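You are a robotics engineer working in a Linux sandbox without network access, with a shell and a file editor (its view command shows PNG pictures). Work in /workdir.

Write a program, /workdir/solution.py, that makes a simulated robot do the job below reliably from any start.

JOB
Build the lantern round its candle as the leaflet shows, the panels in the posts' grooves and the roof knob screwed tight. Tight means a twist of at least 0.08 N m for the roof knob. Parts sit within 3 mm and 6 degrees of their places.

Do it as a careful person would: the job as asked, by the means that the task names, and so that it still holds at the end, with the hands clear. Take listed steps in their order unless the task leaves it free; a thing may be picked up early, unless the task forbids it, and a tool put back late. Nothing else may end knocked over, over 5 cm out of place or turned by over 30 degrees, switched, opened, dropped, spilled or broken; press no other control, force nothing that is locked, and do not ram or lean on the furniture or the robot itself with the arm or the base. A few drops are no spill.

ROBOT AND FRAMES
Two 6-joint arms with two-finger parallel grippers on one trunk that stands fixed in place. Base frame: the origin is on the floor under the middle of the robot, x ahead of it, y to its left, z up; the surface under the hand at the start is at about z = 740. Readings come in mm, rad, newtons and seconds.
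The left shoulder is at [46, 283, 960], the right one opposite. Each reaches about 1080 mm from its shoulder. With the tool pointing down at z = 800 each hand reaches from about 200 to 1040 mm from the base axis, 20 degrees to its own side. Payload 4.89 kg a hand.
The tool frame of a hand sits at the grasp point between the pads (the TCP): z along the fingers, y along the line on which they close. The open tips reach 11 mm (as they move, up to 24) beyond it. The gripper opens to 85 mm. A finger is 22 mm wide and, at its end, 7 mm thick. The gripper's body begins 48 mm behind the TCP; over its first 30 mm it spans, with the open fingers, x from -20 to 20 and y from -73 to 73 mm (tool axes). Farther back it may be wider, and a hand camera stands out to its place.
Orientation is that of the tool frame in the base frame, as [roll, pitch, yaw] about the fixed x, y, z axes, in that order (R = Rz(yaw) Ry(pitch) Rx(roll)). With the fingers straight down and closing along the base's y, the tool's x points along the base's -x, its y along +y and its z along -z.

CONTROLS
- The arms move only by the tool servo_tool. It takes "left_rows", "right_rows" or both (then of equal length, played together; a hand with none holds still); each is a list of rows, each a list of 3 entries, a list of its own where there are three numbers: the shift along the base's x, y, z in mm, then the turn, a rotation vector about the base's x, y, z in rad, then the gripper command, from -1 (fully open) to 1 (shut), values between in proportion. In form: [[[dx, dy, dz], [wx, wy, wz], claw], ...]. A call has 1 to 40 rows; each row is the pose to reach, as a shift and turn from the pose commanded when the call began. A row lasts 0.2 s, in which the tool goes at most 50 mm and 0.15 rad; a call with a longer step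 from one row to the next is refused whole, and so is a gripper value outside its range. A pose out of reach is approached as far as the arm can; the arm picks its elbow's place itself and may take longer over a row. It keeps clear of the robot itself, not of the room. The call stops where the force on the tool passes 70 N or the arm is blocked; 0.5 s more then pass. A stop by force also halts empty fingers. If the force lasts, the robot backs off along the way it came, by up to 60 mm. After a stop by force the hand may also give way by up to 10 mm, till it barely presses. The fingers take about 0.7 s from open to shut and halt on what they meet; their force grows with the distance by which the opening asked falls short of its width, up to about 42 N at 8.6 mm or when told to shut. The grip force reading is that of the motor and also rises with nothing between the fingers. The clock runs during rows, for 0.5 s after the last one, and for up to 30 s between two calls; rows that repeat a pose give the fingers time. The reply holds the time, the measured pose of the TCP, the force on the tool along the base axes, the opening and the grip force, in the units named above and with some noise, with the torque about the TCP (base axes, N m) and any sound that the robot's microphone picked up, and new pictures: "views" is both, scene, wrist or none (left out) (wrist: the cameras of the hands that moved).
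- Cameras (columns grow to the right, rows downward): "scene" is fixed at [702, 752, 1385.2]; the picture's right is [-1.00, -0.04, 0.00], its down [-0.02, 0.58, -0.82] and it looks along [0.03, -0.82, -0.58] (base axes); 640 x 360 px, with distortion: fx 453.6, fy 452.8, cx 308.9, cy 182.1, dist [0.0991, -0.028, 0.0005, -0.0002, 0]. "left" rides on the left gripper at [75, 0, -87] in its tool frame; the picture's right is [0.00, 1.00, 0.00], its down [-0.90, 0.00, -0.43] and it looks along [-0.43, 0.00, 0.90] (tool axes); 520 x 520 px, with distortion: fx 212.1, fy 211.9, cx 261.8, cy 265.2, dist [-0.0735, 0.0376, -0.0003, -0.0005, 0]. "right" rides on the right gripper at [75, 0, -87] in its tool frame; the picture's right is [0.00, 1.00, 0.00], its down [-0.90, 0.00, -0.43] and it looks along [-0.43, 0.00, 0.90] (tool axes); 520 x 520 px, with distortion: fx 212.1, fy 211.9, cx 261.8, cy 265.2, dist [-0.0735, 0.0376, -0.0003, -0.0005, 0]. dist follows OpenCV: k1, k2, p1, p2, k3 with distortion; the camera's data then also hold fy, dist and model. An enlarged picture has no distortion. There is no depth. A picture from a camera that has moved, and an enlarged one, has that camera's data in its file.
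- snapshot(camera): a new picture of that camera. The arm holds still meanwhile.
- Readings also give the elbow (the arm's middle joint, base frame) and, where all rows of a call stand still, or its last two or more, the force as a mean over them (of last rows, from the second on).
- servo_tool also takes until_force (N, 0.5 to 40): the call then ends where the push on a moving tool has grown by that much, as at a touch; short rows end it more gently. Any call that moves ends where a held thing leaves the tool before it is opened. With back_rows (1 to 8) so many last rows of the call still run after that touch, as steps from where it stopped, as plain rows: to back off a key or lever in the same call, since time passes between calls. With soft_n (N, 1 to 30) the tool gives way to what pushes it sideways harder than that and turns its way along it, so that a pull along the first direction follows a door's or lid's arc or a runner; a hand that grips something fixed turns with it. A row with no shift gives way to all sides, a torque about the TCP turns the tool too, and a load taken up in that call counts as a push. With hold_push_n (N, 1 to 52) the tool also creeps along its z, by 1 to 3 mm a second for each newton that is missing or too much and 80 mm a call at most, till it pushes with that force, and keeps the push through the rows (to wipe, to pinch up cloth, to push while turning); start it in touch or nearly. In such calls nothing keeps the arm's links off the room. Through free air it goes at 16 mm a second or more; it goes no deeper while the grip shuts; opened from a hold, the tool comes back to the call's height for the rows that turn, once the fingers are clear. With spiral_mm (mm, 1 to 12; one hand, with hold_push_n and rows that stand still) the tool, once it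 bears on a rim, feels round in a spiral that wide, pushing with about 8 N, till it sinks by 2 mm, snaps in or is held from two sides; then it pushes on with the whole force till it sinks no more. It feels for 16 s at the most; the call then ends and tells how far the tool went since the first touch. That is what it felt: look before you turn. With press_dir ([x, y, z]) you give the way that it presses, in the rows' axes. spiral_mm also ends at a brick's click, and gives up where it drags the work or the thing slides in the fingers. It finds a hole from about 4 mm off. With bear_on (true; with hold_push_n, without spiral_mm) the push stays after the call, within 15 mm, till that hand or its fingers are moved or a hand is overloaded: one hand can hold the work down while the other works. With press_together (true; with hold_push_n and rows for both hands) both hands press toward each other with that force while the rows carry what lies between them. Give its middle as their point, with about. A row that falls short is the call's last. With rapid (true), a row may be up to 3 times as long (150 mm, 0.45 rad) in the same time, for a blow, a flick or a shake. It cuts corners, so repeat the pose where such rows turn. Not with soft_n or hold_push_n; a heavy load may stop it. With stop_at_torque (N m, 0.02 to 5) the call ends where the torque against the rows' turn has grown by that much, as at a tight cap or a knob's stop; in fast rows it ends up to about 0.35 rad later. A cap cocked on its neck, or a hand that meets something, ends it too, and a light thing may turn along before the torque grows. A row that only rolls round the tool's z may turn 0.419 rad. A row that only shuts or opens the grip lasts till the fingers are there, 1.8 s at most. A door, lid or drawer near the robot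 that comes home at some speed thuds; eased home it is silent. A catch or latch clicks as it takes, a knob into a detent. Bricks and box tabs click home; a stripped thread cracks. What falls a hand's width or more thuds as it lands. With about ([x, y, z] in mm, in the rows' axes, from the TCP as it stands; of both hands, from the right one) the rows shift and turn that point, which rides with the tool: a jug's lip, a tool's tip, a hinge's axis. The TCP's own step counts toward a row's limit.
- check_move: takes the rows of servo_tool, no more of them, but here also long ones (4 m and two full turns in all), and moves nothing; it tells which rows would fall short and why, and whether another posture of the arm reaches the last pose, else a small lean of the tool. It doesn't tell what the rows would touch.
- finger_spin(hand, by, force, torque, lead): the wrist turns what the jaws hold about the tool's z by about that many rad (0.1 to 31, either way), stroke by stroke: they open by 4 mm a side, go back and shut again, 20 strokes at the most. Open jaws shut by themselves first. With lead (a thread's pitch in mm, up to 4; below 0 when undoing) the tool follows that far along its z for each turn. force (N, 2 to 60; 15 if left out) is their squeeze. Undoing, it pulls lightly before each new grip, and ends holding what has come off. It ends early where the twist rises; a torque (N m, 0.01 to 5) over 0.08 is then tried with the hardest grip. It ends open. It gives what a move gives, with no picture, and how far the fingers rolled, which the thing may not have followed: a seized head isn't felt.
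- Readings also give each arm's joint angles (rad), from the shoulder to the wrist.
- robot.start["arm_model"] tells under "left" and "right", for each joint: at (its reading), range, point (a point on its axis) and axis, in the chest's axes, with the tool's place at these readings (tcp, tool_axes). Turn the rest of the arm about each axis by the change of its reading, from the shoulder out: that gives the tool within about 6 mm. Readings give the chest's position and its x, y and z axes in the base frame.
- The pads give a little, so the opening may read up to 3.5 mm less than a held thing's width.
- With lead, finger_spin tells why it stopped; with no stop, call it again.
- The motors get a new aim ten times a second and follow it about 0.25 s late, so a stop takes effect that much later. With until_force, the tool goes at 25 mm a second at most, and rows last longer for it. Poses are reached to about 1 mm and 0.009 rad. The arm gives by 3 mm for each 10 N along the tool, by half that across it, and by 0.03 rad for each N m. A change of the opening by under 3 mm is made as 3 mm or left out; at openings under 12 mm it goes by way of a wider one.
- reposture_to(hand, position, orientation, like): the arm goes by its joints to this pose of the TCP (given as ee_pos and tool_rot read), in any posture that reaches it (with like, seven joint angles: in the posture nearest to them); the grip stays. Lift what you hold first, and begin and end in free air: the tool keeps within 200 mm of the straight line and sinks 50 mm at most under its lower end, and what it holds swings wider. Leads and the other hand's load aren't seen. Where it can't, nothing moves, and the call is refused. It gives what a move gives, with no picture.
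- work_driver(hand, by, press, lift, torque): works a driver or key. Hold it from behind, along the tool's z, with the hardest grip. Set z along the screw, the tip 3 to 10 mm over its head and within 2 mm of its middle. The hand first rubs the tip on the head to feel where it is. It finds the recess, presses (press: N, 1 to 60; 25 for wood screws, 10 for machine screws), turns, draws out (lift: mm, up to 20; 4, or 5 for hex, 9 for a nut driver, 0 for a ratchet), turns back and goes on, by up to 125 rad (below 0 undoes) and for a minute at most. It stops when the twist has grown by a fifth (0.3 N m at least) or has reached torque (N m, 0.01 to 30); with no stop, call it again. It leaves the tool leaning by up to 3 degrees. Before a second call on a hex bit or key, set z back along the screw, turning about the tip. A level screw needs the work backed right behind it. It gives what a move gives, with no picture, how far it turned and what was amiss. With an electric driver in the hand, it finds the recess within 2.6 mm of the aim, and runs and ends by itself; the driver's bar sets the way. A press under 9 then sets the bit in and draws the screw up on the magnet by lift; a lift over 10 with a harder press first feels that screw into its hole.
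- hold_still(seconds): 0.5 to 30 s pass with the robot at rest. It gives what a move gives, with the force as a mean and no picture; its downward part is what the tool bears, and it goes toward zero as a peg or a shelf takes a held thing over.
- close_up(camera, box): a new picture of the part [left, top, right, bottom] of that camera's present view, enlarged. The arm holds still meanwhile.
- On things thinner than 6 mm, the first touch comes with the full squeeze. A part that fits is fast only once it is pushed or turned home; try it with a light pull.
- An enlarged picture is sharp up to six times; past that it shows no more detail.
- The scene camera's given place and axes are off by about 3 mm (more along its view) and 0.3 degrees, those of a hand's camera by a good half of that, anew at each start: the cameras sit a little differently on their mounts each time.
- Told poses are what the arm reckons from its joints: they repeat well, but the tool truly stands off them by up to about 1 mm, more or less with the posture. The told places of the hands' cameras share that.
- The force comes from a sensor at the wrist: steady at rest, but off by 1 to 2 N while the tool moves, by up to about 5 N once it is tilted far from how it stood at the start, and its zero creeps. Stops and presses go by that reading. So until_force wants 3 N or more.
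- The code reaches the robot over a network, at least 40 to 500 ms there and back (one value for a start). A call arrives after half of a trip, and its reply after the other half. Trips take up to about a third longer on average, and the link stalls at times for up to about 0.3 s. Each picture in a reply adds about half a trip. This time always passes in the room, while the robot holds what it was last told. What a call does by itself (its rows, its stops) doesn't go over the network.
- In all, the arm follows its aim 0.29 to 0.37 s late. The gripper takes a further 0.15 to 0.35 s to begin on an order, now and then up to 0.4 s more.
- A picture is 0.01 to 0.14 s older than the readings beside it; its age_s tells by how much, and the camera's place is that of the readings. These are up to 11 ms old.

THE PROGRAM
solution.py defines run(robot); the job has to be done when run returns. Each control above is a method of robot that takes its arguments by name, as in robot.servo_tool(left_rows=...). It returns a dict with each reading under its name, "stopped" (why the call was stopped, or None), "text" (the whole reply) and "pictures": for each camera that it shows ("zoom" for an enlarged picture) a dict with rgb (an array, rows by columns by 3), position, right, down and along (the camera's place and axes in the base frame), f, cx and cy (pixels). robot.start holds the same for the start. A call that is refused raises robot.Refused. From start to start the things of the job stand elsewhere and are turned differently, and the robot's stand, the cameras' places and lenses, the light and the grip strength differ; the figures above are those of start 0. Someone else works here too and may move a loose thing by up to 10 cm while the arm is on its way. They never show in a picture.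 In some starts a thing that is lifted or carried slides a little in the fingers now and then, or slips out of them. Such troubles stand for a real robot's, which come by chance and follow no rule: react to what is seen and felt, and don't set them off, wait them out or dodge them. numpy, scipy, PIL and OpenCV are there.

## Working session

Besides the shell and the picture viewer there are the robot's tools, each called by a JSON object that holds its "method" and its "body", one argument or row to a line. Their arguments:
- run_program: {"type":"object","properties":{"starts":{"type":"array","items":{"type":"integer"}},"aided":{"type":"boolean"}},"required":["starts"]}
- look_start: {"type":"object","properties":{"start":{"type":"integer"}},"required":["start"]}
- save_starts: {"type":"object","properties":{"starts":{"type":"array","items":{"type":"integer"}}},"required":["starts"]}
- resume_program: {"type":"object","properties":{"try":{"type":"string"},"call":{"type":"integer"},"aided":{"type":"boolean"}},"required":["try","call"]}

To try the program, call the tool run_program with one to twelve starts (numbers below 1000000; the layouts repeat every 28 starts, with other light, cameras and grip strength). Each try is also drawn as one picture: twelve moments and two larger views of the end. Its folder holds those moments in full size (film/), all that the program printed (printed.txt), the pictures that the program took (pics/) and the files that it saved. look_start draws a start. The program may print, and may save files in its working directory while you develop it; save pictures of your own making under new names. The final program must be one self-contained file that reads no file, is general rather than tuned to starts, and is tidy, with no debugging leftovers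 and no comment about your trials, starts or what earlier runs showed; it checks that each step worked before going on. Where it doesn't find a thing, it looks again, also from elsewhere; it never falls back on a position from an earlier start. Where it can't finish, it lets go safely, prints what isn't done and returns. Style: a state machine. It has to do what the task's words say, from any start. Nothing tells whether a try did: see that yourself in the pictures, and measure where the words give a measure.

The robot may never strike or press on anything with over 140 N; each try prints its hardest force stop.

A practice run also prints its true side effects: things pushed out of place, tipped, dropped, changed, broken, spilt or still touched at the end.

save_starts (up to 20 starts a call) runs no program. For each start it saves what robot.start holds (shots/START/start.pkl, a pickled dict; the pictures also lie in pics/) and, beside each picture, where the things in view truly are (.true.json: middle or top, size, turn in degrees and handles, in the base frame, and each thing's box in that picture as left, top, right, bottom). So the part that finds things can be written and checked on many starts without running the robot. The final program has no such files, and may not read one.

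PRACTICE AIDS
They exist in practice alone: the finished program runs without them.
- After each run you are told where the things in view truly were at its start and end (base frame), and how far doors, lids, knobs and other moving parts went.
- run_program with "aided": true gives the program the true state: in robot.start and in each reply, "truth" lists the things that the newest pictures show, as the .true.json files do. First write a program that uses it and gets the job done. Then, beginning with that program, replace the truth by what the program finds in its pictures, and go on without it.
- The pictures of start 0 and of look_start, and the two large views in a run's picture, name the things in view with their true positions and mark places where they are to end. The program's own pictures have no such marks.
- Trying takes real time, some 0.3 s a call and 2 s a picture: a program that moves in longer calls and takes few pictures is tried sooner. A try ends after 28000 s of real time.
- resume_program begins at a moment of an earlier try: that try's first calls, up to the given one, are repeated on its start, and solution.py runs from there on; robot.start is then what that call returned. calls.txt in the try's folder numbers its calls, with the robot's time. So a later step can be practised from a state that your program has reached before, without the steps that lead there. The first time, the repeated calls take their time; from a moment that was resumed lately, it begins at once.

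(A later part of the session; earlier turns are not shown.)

```bash
cd /workdir; ls; ls runs/015_start0 | head -30; cat runs/015_start0/log.txt | tail -80; wc -l src/*.py dev/*.py
```

```text
__pycache__
dev
old
pics
runs
shots
solution.py
src
start0
tools_layouts.py
calls.txt
film
film.png
log.txt
pics
printed.txt
snaps.pkl
solution.py
v001.jpg
v001.pkl
v002.jpg
v002.pkl
v003.jpg
v003.pkl
v004.jpg
v004.pkl
v005.jpg
v005.pkl
v006.jpg
v006.pkl
v007.jpg
v007.pkl
v008.jpg
v008.pkl
v009.jpg
v009.pkl
v010.jpg
v010.pkl
v011.jpg
v011.pkl
    v071 top 0.40 n3 d[-0.07 -0.27  0.  ] r[ 0.   0.  -0.5] at [ 748.96 -279.89  749.  ] y-179.9 t[0. 0.]
    v071 top 0.49 n3 d[-0.12 -0.31  0.  ] r[ 0.   0.  -0.8] at [ 748.9  -279.93  749.  ] y-90.2 t[0. 0.]
    v071 post 0.43 n3 d[-2.73 -0.02  0.  ] r[ 0.   0.  -2.1] at [ 941.25 -335.71  749.  ] y-8.5 t[0. 0.]
    v071 top 0.62 n3 d[ 0.02 -0.43  0.  ] r[0. 0. 1.] at [ 941.27 -336.14  749.  ] y-7.5 t[0. 0.]
    v071 top 0.57 n3 d[ 0.17 -0.38  0.  ] r[0.  0.  1.3] at [ 941.42 -336.09  749.  ] y82.9 t[0. 0.]
    v071 top 0.53 n3 d[ 0.38 -0.38  0.  ] r[0.  0.  1.1] at [ 941.63 -336.09  749.  ] y172.6 t[0. 0.]
    v071 top 0.58 n3 d[ 0.11 -0.4   0.  ] r[0.  0.  0.5] at [ 941.36 -336.11  749.  ] y-97.9 t[0. 0.]
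    v071 post 0.34 n3 d[0.13 0.05 0.  ] r[ 0.   0.  -6.2] at [ 960.11 -267.64  749.  ] y0.2 t[0. 0.]
    v071 top 0.48 n3 d[-0.12 -1.09  0.  ] r[ 0.   0.  -0.6] at [ 959.99 -268.73  749.  ] y-0.4 t[0. 0.]
    v071 top 0.44 n3 d[0.14 1.88 0.  ] r[0.  0.  0.3] at [ 960.25 -265.76  749.  ] y90.5 t[0. 0.]
    v071 top 0.50 n3 d[0.23 1.63 0.  ] r[0.  0.  0.9] at [ 960.34 -266.01  749.  ] y-178.9 t[0. 0.]
    v071 top 0.57 n3 d[0.39 1.65 0.  ] r[0.  0.  0.4] at [ 960.5 -266.   749. ] y-89.4 t[0. 0.]
    v071 post 0.29 n3 d[ 2.28 -0.27  0.  ] r[0.  0.  4.6] at [ 958.26 -243.96  749.  ] y11.0 t[0. 0.]
    v071 top 0.63 n3 d[-1.18  1.66  0.  ] r[0.  0.  2.1] at [ 957.08 -242.3   749.  ] y13.2 t[0. 0.]
    v071 top 0.69 n3 d[-1.35  1.65  0.  ] r[0.  0.  1.8] at [ 956.91 -242.31  749.  ] y102.9 t[0. 0.]
    v071 top 0.54 n3 d[-0.41 -0.2   0.  ] r[0.  0.  1.2] at [ 957.84 -244.16  749.  ] y-167.7 t[0. 0.]
    v071 top 0.58 n3 d[-0.09 -0.09  0.  ] r[0.  0.  0.8] at [ 958.16 -244.05  749.  ] y-78.2 t[0. 0.]
    v072 post 0.18 n3 d[1.21 0.3  0.  ] r[0.  0.  1.9] at [ 958.12 -242.01  749.  ] y104.8 t[0. 0.]
    v072 top 0.35 n3 d[-0.91 -1.53 -0.  ] r[ 0.   0.  -0.2] at [ 957.21 -243.54  749.  ] y104.6 t[0. 0.]
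    v072 top 0.30 n3 d[-0.55 -0.08  0.  ] r[ 0.  0. -0.] at [ 957.57 -242.09  749.  ] y-165.2 t[0. 0.]
    v072 top 0.31 n3 d[-0.68 -1.49 -0.  ] r[0.  0.  0.1] at [ 957.44 -243.5   749.  ] y-75.2 t[0. 0.]
    v072 top 0.38 n3 d[-1.31 -0.25 -0.  ] r[0.  0.  0.1] at [ 956.81 -242.26  749.  ] y14.8 t[0. 0.]
    v073 post 0.24 n3 d[ 6.39 -0.68  0.  ] r[0. 0. 3.] at [ 947.66 -336.82  749.  ] y-4.6 t[0. 0.]
    v073 top 0.38 n3 d[-0.07 -0.02  0.  ] r[ 0.  0. -1.] at [ 947.58 -336.83  749.  ] y-5.6 t[0. 0.]
    v073 top 0.31 n3 d[-0.17 -0.    0.  ] r[ 0.   0.  -1.2] at [ 947.49 -336.82  749.  ] y84.2 t[0. 0.]
    v073 top 0.25 n3 d[-0.21 -0.    0.  ] r[ 0.   0.  -1.2] at [ 947.45 -336.82  749.  ] y174.2 t[0. 0.]
    v073 top 0.33 n3 d[-0.28  0.01  0.  ] r[ 0.   0.  -1.4] at [ 947.38 -336.81  749.  ] y-95.9 t[0. 0.]
    v074 post 0.22 n3 d[0.4  0.34 0.  ] r[0.  0.  4.1] at [ 749.33 -279.53  749.  ] y3.8 t[0. 0.]
    v074 top 0.53 n3 d[-0.35 -0.29  0.  ] r[ 0.   0.  -3.5] at [ 748.99 -279.82  749.  ] y0.4 t[0. 0.]
    v074 top 0.42 n3 d[-0.34 -0.29  0.  ] r[ 0.   0.  -3.5] at [ 748.99 -279.82  749.  ] y90.4 t[0. 0.]
    v074 top 0.32 n3 d[-0.35 -0.32  0.  ] r[ 0.   0.  -3.4] at [ 748.98 -279.85  749.  ] y-179.5 t[0. 0.]
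    v074 top 0.43 n3 d[-0.35 -0.33  0.  ] r[ 0.   0.  -3.4] at [ 748.98 -279.85  749.  ] y-89.6 t[0. 0.]
    v076 post 0.08 n3 d[ 2.62 -0.82  0.  ] r[ 0.   0.  -0.7] at [698.61 170.24 753.  ] y89.1 t[0. 0.]
    v076 top 0.44 n3 d[-0.05  1.    0.  ] r[0.  0.  0.8] at [698.56 171.23 753.  ] y89.9 t[0. 0.]
    v076 top 0.36 n3 d[-0.05 -0.05  0.  ] r[0.  0.  0.6] at [698.56 170.19 753.  ] y179.7 t[0. 0.]
    v076 top 0.31 n3 d[-0.04 -0.03  0.  ] r[0.  0.  0.7] at [698.57 170.21 753.  ] y-90.2 t[0. 0.]
    v076 top 0.39 n3 d[-0.05 -0.04  0.  ] r[0.  0.  0.6] at [698.56 170.2  753.  ] y-0.2 t[0. 0.]
    v077 post 0.11 n3 d[ 0.54 -4.84  0.  ] r[0.  0.  0.1] at [762.52 166.05 753.  ] y-0.0 t[0. 0.]
    v077 top 0.44 n3 d[-0.03  2.09 -0.  ] r[ 0.   0.  -0.1] at [762.5  168.14 753.  ] y-0.1 t[0. 0.]
    v077 top 0.39 n3 d[-0.08 -0.3   0.  ] r[0.  0.  0.1] at [762.44 165.75 753.  ] y90.1 t[0. 0.]
    v077 top 0.45 n3 d[-0.11 -1.42  0.  ] r[ 0.  0. -1.] at [762.42 164.63 753.  ] y179.0 t[0. 0.]
    v077 top 0.54 n3 d[-0.12 -1.94  0.  ] r[ 0.   0.  -1.2] at [762.4  164.11 753.  ] y-91.2 t[0. 0.]
[100 t166 r222] choose
==================== dish right [ 867.2 -291.8  777.4] yaw -0 lean 10 -> [774.  -65.2 802.4] yaw -0 lean 10
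[101 t171 r224] view_seat
    v078 lantern 0.93 n3 d[-0.28 -0.48  0.  ] r[0.  0.  0.2] at [775.07 -65.72 749.  ] y0.0 t[0. 0.]
[103 t175 r229] sight
    v079 dish 0.76 n2 d[ 0.03 -0.26 -0.  ] r[0. 0. 0.] at [ 868.59 -292.07  749.  ] y0.0 t[-0.  0.]
[105 t178 r233] pick
    v080 dish 0.57 n2 d[ 0.23  0.09 -0.  ] r[0. 0. 0.] at [ 868.82 -291.98  749.  ] y0.0 t[-0.  0.]
    v081 dish 0.74 n6 d[-0.29  0.14  0.34] r[ 0.1 -0.8  0. ] at [ 868.71 -291.74  763.03] y-0.0 t[-0.8  0. ]
    v081 dish 0.69 n6 d[-0.76  0.13  0.81] r[ 0.1 -0.4 -0.1] at [ 868.14 -291.75  763.5 ] y-0.1 t[-0.4  0. ]
[113 t190 r247] bring
    v082 dish 0.66 n6 d[-0.09  0.02  0.15] r[-0.  -0.   0.1] at [775.08 -65.58 793.84] y0.0 t[-0.3 -0. ]
    v082 dish 0.65 n6 d[-0.29  0.03  0.37] r[-0.1  0.2  0.3] at [774.83 -65.58 794.07] y0.3 t[-0.1  0. ]
    v082 lantern 0.97 n3 d[-0.39  0.15  0.  ] r[0.  0.  0.2] at [774.68 -65.58 749.  ] y0.2 t[0. 0.]
[116 t194 r252] enter
    v083 dish 0.66 n3 d[-0.12  0.    0.07] r[0. 0. 0.] at [774.25 -65.65 782.21] y0.0 t[-0.3 -0. ]
    v083 dish 0.72 n6 d[-1.78 -0.44  1.67] r[ 0.4  1.1 -0.1] at [772.28 -65.97 783.83] y-0.1 t[ 0.8 -0.5]
    v083 lantern 0.90 n3 d[0.1  0.24 0.  ] r[ 0.  0. -0.] at [774.77 -65.34 749.  ] y0.2 t[0. 0.]
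      feel 6.0 free rel [ 0.21 -0.08  2.21] y-0.1 t[-0.3 -0.2] F[ 0.2  0.2 -0.3] T[-0.05  0.04  0.  ]
[120 t200 r258] lower
      feel 5.2 STOP rel [ 0.41 -0.12  0.01] y-0.1 t[-0.3  0.1] F[ 0.2 -0.1  0.2] T[-0.02 -0.01  0.  ]
[121 t202 r260] release
    v084 dish 0.79 n2 d[-0.15 -0.24 -0.  ] r[0. 0. 0.] at [774.63 -65.58 774.  ] y0.2 t[0. 0.]
[124 t205 r263] choose
==================== candle right [ 882.5 -463.9  814.5] yaw -0 lean 10 -> [772.9 -65.6 842.5] yaw 0 lean 10
[124 t205 r263] view_seat
    v085 lantern 0.79 n3 d[ 0.68 -0.65  0.  ] r[ 0.   0.  -0.2] at [775.45 -65.99 749.  ] y-0.0 t[0. 0.]
    v085 dish 0.76 n2 d[-0.25  0.25 -0.  ] r[0. 0. 0.] at [775.05 -65.98 774.  ] y-0.0 t[0. 0.]
[127 t209 r266] sight
    v086 candle 0.84 n2 d[-0.21 -0.14 -0.  ] r[0. 0. 0.] at [ 884.01 -464.02  749.  ] y0.0 t[-0.  0.]
[129 t213 r270] pick
    v087 candle 0.90 n2 d[ 0.05 -0.08 -0.  ] r[0. 0. 0.] at [ 884.06 -464.1   749.  ] y0.0 t[-0.  0.]
    v088 candle 0.93 n6 d[ 0.43 -0.03  0.65] r[-0.2 -0.7 -0.1] at [ 885.06 -464.56  763.49] y-0.1 t[-0.8  0.4]
[137 t226 r287] bring
      >> 228.2 ['stopped in row 5 (right hand): the held thing left the tool; the commanded pose is now the measured one']
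Trouble: the candle has left the fingers
[138 t228 r290] recover
END 138 calls 88 pics t228 r290 built 2
   110 src/a_head.py
   134 src/b_shapes.py
   154 src/c_kit.py
   217 src/d_vision.py
   130 src/e_arm.py
   118 src/f_ways.py
   253 src/g_bench.py
   214 src/h_build.py
     6 dev/an6.py
    36 dev/cal.py
   103 dev/dbg.py
    38 dev/dims.py
    34 dev/kin.py
    42 dev/lib.py
    35 dev/m2.py
    34 dev/meas.py
    12 dev/mont.py
    60 dev/sim.py
    11 dev/t1.py
    16 dev/t2.py
     6 dev/t3.py
     9 dev/t4.py
     9 dev/t5.py
    17 dev/t6.py
    33 dev/x1.py
    22 dev/x2.py
    51 dev/x3.py
    49 dev/x4.py
    27 dev/x5.py
    15 dev/x6.py
    10 dev/x7.py
    58 dev/x_lib.py
  2063 total
```

```bash
cd /workdir; cat src/a_head.py src/b_shapes.py src/c_kit.py
```

```text
"""Builds the lantern kit round its candle, as its leaflet shows.

The parts are found and measured by fitting their edges to the hand cameras' pictures. A state
machine takes them one by one, lines each up over its seat and lowers it by touch.
"""

import dataclasses
import functools
import itertools
import math

import cv2
import numpy as np
from scipy.optimize import least_squares, linear_sum_assignment
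from scipy.sparse.csgraph import dijkstra
from scipy.spatial import ConvexHull
from scipy.spatial.transform import Rotation


class Trouble(Exception):
    """A step did not go as it should."""


# ---------------------------------------------------------------------------------------------
# Poses are 4 x 4 matrices in the base frame; lengths are in mm, angles in rad.
# ---------------------------------------------------------------------------------------------

X, Y, Z = np.eye(3)
DEG = math.pi / 180
QUARTER = math.pi / 2


def vec(*values):
    return np.array(values, float)


def length(v):
    return np.linalg.norm(v, axis=-1)


def unit(v):
    return v / length(v)[..., None]


def pose(at=(0, 0, 0), turn=(0, 0, 0)):
    matrix = np.eye(4)
    matrix[:3, :3] = Rotation.from_rotvec(turn).as_matrix()
    matrix[:3, 3] = at
    return matrix


def inverse(matrix):
    return np.linalg.inv(matrix)


def place_of(matrix):
    return matrix[..., :3, 3].copy()


def turn_between(start, end):
    return Rotation.from_matrix(end[..., :3, :3] @ np.swapaxes(start[..., :3, :3], -1, -2)).as_rotvec()


def carry(matrix, points):
    return np.asarray(points, float) @ matrix[:3, :3].T + matrix[:3, 3]


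def shifted(matrix, shift):
    moved = matrix.copy()
    moved[..., :3, 3] += shift
    return moved


def turned(matrix, turn, about):
    return pose(about, turn) @ pose(-np.asarray(about, float)) @ matrix


def tipped(matrix, turn):
    return turned(matrix, turn, place_of(matrix))


def between(start, end, shares):
    """Poses on the straight way from one pose to another."""
    poses = np.tile(start, (len(shares), 1, 1))
    poses[:, :3, :3] = Rotation.from_rotvec(np.outer(shares, turn_between(start, end))).as_matrix() @ start[:3, :3]
    return shifted(poses, np.outer(shares, place_of(end) - place_of(start)))


def yaw_of(matrix):
    return math.atan2(matrix[1, 0] - matrix[0, 1], matrix[0, 0] + matrix[1, 1])


def tilt_of(matrix):
    return math.acos(np.clip(matrix[2, 2], -1, 1))


def wrap(angle, period=2 * math.pi):
    return (angle + period / 2) % period - period / 2


def planar_fit(points, targets):
    """The level shift and turn that brings points nearest to their targets."""
    a, b = ((p - p.mean(axis=0)) @ (1, 1j, 0) for p in (points, targets))
    return shifted(turned(np.eye(4), np.angle((b * a.conj()).sum()) * Z, points.mean(axis=0)),
                   (targets - points).mean(axis=0) * (1, 1, 0))


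def tool_pose(at, yaw=0.0, lean=0.0):
    """Fingers down; the yaw turns them, the lean tips them away from the camera."""
    return pose(at, yaw * Z) @ pose(turn=(math.pi - lean) * Y)


# ---------------------------------------------------------------------------------------------
# Shapes
# ---------------------------------------------------------------------------------------------

def rectangle(half_x, half_y, z):
    return vec((half_x, half_y, z), (-half_x, half_y, z), (-half_x, -half_y, z), (half_x, -half_y, z))


def square(half, z, x=0.0, y=0.0):
    return rectangle(half, half, z) + (x, y, 0)


def circle(radius, z, corners=48):
    angles = np.arange(corners) * 2 * math.pi / corners
    return np.c_[radius * np.cos(angles), radius * np.sin(angles), np.full(corners, float(z))]


def box(low, high):
    return vec(*itertools.product(*zip(low, high)))


def lathe(*profile):
    """The corners of a round solid, from its (radius, z) pairs."""
    return np.vstack([circle(radius, z) for radius, z in profile])


def loop(corners):
    return list(zip(corners, np.roll(corners, -1, axis=0)))


def cage(lower, upper):
    return loop(lower) + loop(upper) + list(zip(lower, upper))


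def sample(segments, spacing):
    """Points along the segments, each with its segment's direction."""
    points, tangents = [np.zeros((0, 3))], [np.zeros((0, 3))]
    for a, b in segments:
        count = max(1, round(length(b - a) / spacing))
        points.append(a + (np.arange(count)[:, None] + 0.5) / count * (b - a))
        tangents.append(np.tile(unit(b - a), (count, 1)))
    return np.vstack(points), np.vstack(tangents)


class Shape:
    """A thing as a camera sees it: sharp edges, round outlines and the convex solids that hide them."""

    def __init__(self, solids=(), edges=(), spacing=3.0, rounds=()):
        self.solids, self.edges, self.spacing, self.rounds = list(solids), list(edges), spacing, list(rounds)
        hulls = self.solids + [corners[::3] for corners in self.rounds]
        self.planes = [np.unique(ConvexHull(corners).equations.round(6), axis=0) for corners in hulls]
        self.corners = np.vstack(hulls)
        self.low, self.high = self.corners.min(axis=0), self.corners.max(axis=0)
        self.middle = (self.low + self.high) / 2
        self.points, self.tangents = sample(self.edges, spacing)
        skin = np.r_[self.corners, self.points]
        self.skin = skin[np.unique(skin // 12, axis=0, return_index=True)[1]]

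    def outline(self, eye):
        """Edge points and directions for an eye given in the shape's own frame."""
        segments = []
        for corners in self.rounds:
            seen = Rotation.align_vectors([Z], [corners.mean(axis=0) - eye])[0].apply(corners - eye)
            segments += loop(corners[ConvexHull(seen[:, :2] / seen[:, 2:]).vertices])
        points, tangents = sample(segments, self.spacing)
        return np.r_[self.points, points], np.r_[self.tangents, tangents]

    def hides(self, eye, points, skin=0.4):
        """Which sight lines from the eye to the points pass through the shape (all in its frame)."""
        hidden = np.zeros(len(points), bool)
        for planes in self.planes:
            start = planes[:, :3] @ eye + planes[:, 3] + skin
            slope = (points - eye) @ planes[:, :3].T
            slope[np.abs(slope) < 1e-9] = 1e-9
            crossing = -start / slope
            enter = np.where(slope < 0, crossing, 0).max(axis=1)
            leave = np.where(slope > 0, crossing, 1).min(axis=1)
            hidden |= np.maximum(enter, 0) < np.minimum(leave, 1)
        return hidden

    def gap(self, points, radii, enough):
        """How far balls (in the shape's frame) stay off it at the least; below zero they cut into it."""
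        gaps = length(np.maximum(np.maximum(self.low - points, points - self.high), 0)) - radii
        near = gaps < enough
        depths = np.min([(points[near] @ p[:, :3].T + p[:, 3]).max(axis=1) for p in self.planes], axis=0)
        gaps[near] = np.maximum(gaps[near], depths - np.broadcast_to(radii, gaps.shape)[near])
        return gaps


def merged(items):
    """One shape from several, each given with its pose."""
    def gathered(name):
        return [carry(where, piece) for shape, where in items for piece in getattr(shape, name)]

    return Shape(gathered("solids"), gathered("edges"), 3.0, gathered("rounds"))


def in_sight(eye, points, blockers):
    seen = np.ones(len(points), bool)
    for shape, where in blockers:
        back = inverse(where)
        seen[seen] = ~shape.hides(carry(back, eye), carry(back, points[seen]), -0.3)
    return seen


def fingertip(width):
    """How far the fingertips reach beyond the TCP at this opening."""
    return math.sqrt(57.2 ** 2 - (width / 2 - 5.7) ** 2) - 32.9


@functools.lru_cache
def gripper_shape(width):
    """What the gripper hides from its camera, in the tool frame."""
    tip, half = fingertip(width), max(width, 0.0) / 2
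    solids = [box((-30, -45, -130), (30, 45, -48))]
    for side in (vec(1, -1, 1), vec(1, 1, 1)):
        solids.append(side * box((-11, half, tip - 38), (11, half + 8, tip)))
        solids.append(side * box((-8, half, tip - 38), (8, half + 15, tip - 6)))
        solids.append(side * np.r_[box((-14, half, tip - 48), (14, half + 27, tip - 35)),
                                   box((-20, 5, -80), (20, 55 + half * 0.45, -55))])
    return Shape(solids)


def gripper_balls(width):
    """Balls (x, y, z, radius) that stand for the fingers, the body, the camera and the flange."""
    tip, half = fingertip(width), max(width, 0.0) / 2
    finger = [(x, half + 4, tip - z, 4) for x in (-7, 0, 7) for z in (4, 11, 18, 26, 34)]
    finger += [(x, half + 11, tip - z, 4) for x in (-4, 4) for z in (11, 19, 27, 35)]
    finger += [(0, half + 14, tip - 48, 14), (0, 42 + half / 3, -72, 19), (0, 22, -70, 22)]
    body = [(0, 0, -70, 22), (0, 0, -105, 42), (0, 0, -150, 46), (0, 0, -195, 46), (0, 0, -242, 48),
            (-50, 0, -105, 30), (48, 0, -108, 16), (80, 0, -98, 29)]
    return np.r_[vec(*finger), vec(*finger) * (1, -1, 1, 1), vec(*body)]


# ---------------------------------------------------------------------------------------------
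# The kit. Each part's origin is the middle of its foot, with z up.
# ---------------------------------------------------------------------------------------------

BENCH_TOP = 740.0
BOARD_TOP = BENCH_TOP + 9
PITCH = 58.0           # from the lantern's axis to a post's or a panel's middle
ROUND = 18             # a round part counts as one with so many equal sides


def quarters(matrix):
    return [pose(turn=k * QUARTER * Z) @ matrix for k in range(4)]


def base_shape():
    edges = cage(square(82, 1.2), square(82, 30)) + loop(circle(28.8, 30))
    for x, y, _ in square(PITCH, 0):
        edges += loop(square(11.5, 30, x, y))
    return Shape([box((-82, -82, 0), (82, 82, 30))], edges)


def post_shape():
    """A square bar with grooves in its faces +x and +y."""
    section = vec((-11, -11, 0), (11, -11, 0), (11, -3.6, 0), (6, -3.6, 0), (6, 3.6, 0), (11, 3.6, 0),
                  (11, 11, 0), (3.6, 11, 0), (3.6, 6, 0), (-3.6, 6, 0), (-3.6, 11, 0), (-11, 11, 0))
    solids = [box((-11, -11, 0), (6, 6, 140)), box((-11, -11, 0), (11, -3.6, 140)),
              box((-11, -11, 0), (-3.6, 11, 140)), box((3.6, 3.6, 0), (11, 11, 140))]
    return Shape(solids, cage(section, section + 140 * Z), 2.0)


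def panel_shape():
    """A frame in the x-z plane, with two diagonal bars."""
    solids = [box((-51.5, -3, 0), (-37.5, 3, 115)), box((37.5, -3, 0), (51.5, 3, 115)),
              box((-51.5, -3, 0), (51.5, 3, 14)), box((-51.5, -3, 101), (51.5, 3, 115))]
    for side in (-1, 1):
        ends = (side * 41, 10), (-side * 41, 105)
        solids.append(vec(*[(x + dx, y, z) for x, z in ends for dx in (-5, 5) for y in (-2.5, 2.5)]))
    edges = cage(rectangle(51.5, 3, 0), rectangle(51.5, 3, 115))
    for y in (-3, 3):
        edges += [(vec(x, y, 24), vec(x, y, 91)) for x in (-37.5, 37.5)]
        edges += [(vec(-28, y, z), vec(28, y, z)) for z in (14, 101)]
    return Shape(solids, edges)


def frame_shape():
    rails = [carry(where, box((43.2, -78, 0), (78, 78, 18))) for where in quarters(pose())]
    return Shape(rails, cage(square(78, 0), square(78, 18)) + cage(square(43.2, 0), square(43.2, 18)))


def roof_shape():
    """A plug for the frame's opening, a hipped roof, a block and the knob's stud."""
    solids = [box((-42.5, -42.5, 0), (42.5, 42.5, 8)), np.r_[square(74, 8), square(74, 12), square(21, 42)],
              box((-19, -19, 42), (19, 19, 62))]
    edges = cage(square(74, 12), square(21, 42)) + loop(square(74, 8)) + cage(square(19, 42), square(19, 62))
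    return Shape(solids, edges, rounds=[lathe((2.8, 62), (2.8, 85.5))])


def dish_shape():
    return Shape([], loop(circle(28, 16)) + loop(circle(23, 16)), 2.0, [lathe((28, 0), (28, 16))])


def candle_shape():
    wick = box((-1, -1, 70), (1, 1, 77))
    return Shape([wick], loop(circle(21.6, 69.6)), 2.0, [lathe((21.9, 0), (21.9, 69), (21, 70))])


def dome_shape():
    edges = loop(circle(26.9, 8)) + loop(circle(4.4, 14, 16))
    return Shape([], edges, 2.0, [lathe((26.9, 0), (26.9, 8), (11, 14))])


def knob_shape():
    return Shape(spacing=1.5, rounds=[lathe((9.5, 0), (13.9, 6), (13.9, 16), (11, 22), (4, 26))])


def plate(half_x, half_y, low, high, spacing=3.0):
    return Shape([box((-half_x, -half_y, low), (half_x, half_y, high))], loop(rectangle(half_x, half_y, high)), spacing)


class Kind:
    """A sort of thing: its shape, how many turns about z leave it the same, and how it is gripped.

    A hold is the point that the fingertips reach down to, with the yaw of the fingers; the
    leans, in degrees, stand in the order in which they are liked. A rack has slots for other things.
    """

    def __init__(self, name, shape, sides, count=1, width=0.0, holds=(), leans=(), slots=()):
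        self.name, self.shape, self.sides, self.count, self.width, self.slots = name, shape, sides, count, width, slots
        self.opening = width + 17
        self.rise = shape.high[2] - holds[0][0][2] + 12 if holds else 0.0     # till the fingers are clear of it
        self.lift = 28.0 if count > 1 else 14.0                               # till it is clear of its rack or the board
        self.turns = np.array([pose(turn=k * 2 * math.pi / sides * Z) for k in range(sides)])
        grips, dislikes = [], []
        for (at, yaw), (rank, lean) in itertools.product(holds, enumerate(leans)):
            sine = math.sin(lean * DEG)
            tips = pose(at, yaw * Z) @ tool_pose((12 * sine, 0, 11 * abs(sine)), 0, lean * DEG)
            grips.append(self.turns @ tips @ pose(-fingertip(width) * Z))
            dislikes.append(6.0 * rank + abs(at[0]))
        self.grips, self.dislikes = np.array(grips), np.array(dislikes)     # tool poses, by hold and by turn


LEANS = (0, 10, -10, 20, -20, 30, -30, 38, -38, 45)
FORWARD_LEANS = (10, 0, 20, -10, 30, -20, 38, -30, 45, -38)
BASE = Kind("base", base_shape(), 4)
DISH = Kind("dish", dish_shape(), ROUND, 1, 56, [((0, 0, 7), 0)], LEANS)
CANDLE = Kind("candle", candle_shape(), ROUND, 1, 44, [((0, 0, 42), 0)], FORWARD_LEANS)
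POST = Kind("post", post_shape(), 1, 4, 22, [((0, 0, 114), k * QUARTER) for k in range(4)], FORWARD_LEANS)
PANEL = Kind("panel", panel_shape(), 2, 4, 6, [((x, 0, 95), 0) for x in (0, -22, 22)], LEANS)
FRAME = Kind("top frame", frame_shape(), 4, 1, 34.8, [((0, y, 2.5), 0) for y in (-60.6, 60.6)], FORWARD_LEANS[:6])
ROOF = Kind("roof", roof_shape(), 4, 1, 38, [((0, 0, 44.5), 0)], FORWARD_LEANS[:6])
DOME = Kind("dome", dome_shape(), ROUND, 1, 53, [((0, 0, 2), 0)], LEANS[:5])
KNOB = Kind("knob", knob_shape(), ROUND, 1, 27.5, [((0, 0, 2.5), 0)], LEANS[:1])
BOARD = Kind("work board", plate(175, 450, -9, 0, 8.0), 2)
POST_RACK = Kind("post rack", plate(55, 55, 0, 20), 4, slots=[(POST, at) for at in quarters(pose((33, 33, 4)))])
PANEL_RACK = Kind("panel rack", plate(95, 62, 0, 20), 2,
                  slots=[(PANEL, pose((x, 0, 4), QUARTER * Z)) for x in (-75, -25, 25, 75)])
POST_TOP = Shape(POST.shape.solids, [edge for edge in POST.shape.edges if min(edge[0][2], edge[1][2]) > 0], 1.0)
KIT = BASE, FRAME, PANEL_RACK, POST_RACK, ROOF, PANEL, POST, CANDLE, DOME, DISH, KNOB


class Thing:
    def __init__(self, kind, where):
        self.kind, self.shape, self.where = kind, kind.shape, where

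    @property
    def corners(self):
        return carry(self.where, self.shape.corners)


class Seat:
    """A part's place, in the base's frame: the last stretch down to it, and the marks on what bears it."""

    def __init__(self, kind, where, depth=0.0, marks=()):
        self.kind, self.where, self.depth, self.marks = kind, where, depth, marks
        self.thing = None


def leaflet():
    """The seats, step by step."""
    base = Seat(BASE, pose())
    dish = Seat(DISH, pose(25 * Z), 5, [(base, circle(29, 30, 8))])
    candle = Seat(CANDLE, pose(28 * Z), 13, [(dish, circle(23, 41, 8))])
    posts = [Seat(POST, where, 18, [(base, carry(where, square(11.5, 18)))])
             for where in quarters(pose((-PITCH, -PITCH, 12)))]
    panels = [Seat(PANEL, where, 122, [(posts[k], carry(where, [(-52, 0, 122)])),
                                       (posts[(k + 1) % 4], carry(where, [(52, 0, 122)]))])
              for k, where in enumerate(quarters(pose((0, -PITCH, 30))))]
    frame = Seat(FRAME, pose(146 * Z), 6, [(post, carry(post.where, [140 * Z])) for post in posts])
    roof = Seat(ROOF, pose(156 * Z), 8, [(frame, square(43.2, 164))])
    dome = Seat(DOME, pose(218 * Z), 24, [(roof, vec(242 * Z))])
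    knob = Seat(KNOB, pose(238 * Z), 4, [(roof, vec(242 * Z))])
    return [[base], [dish], [candle], posts, panels, [frame], [roof], [dome], [knob]]
```

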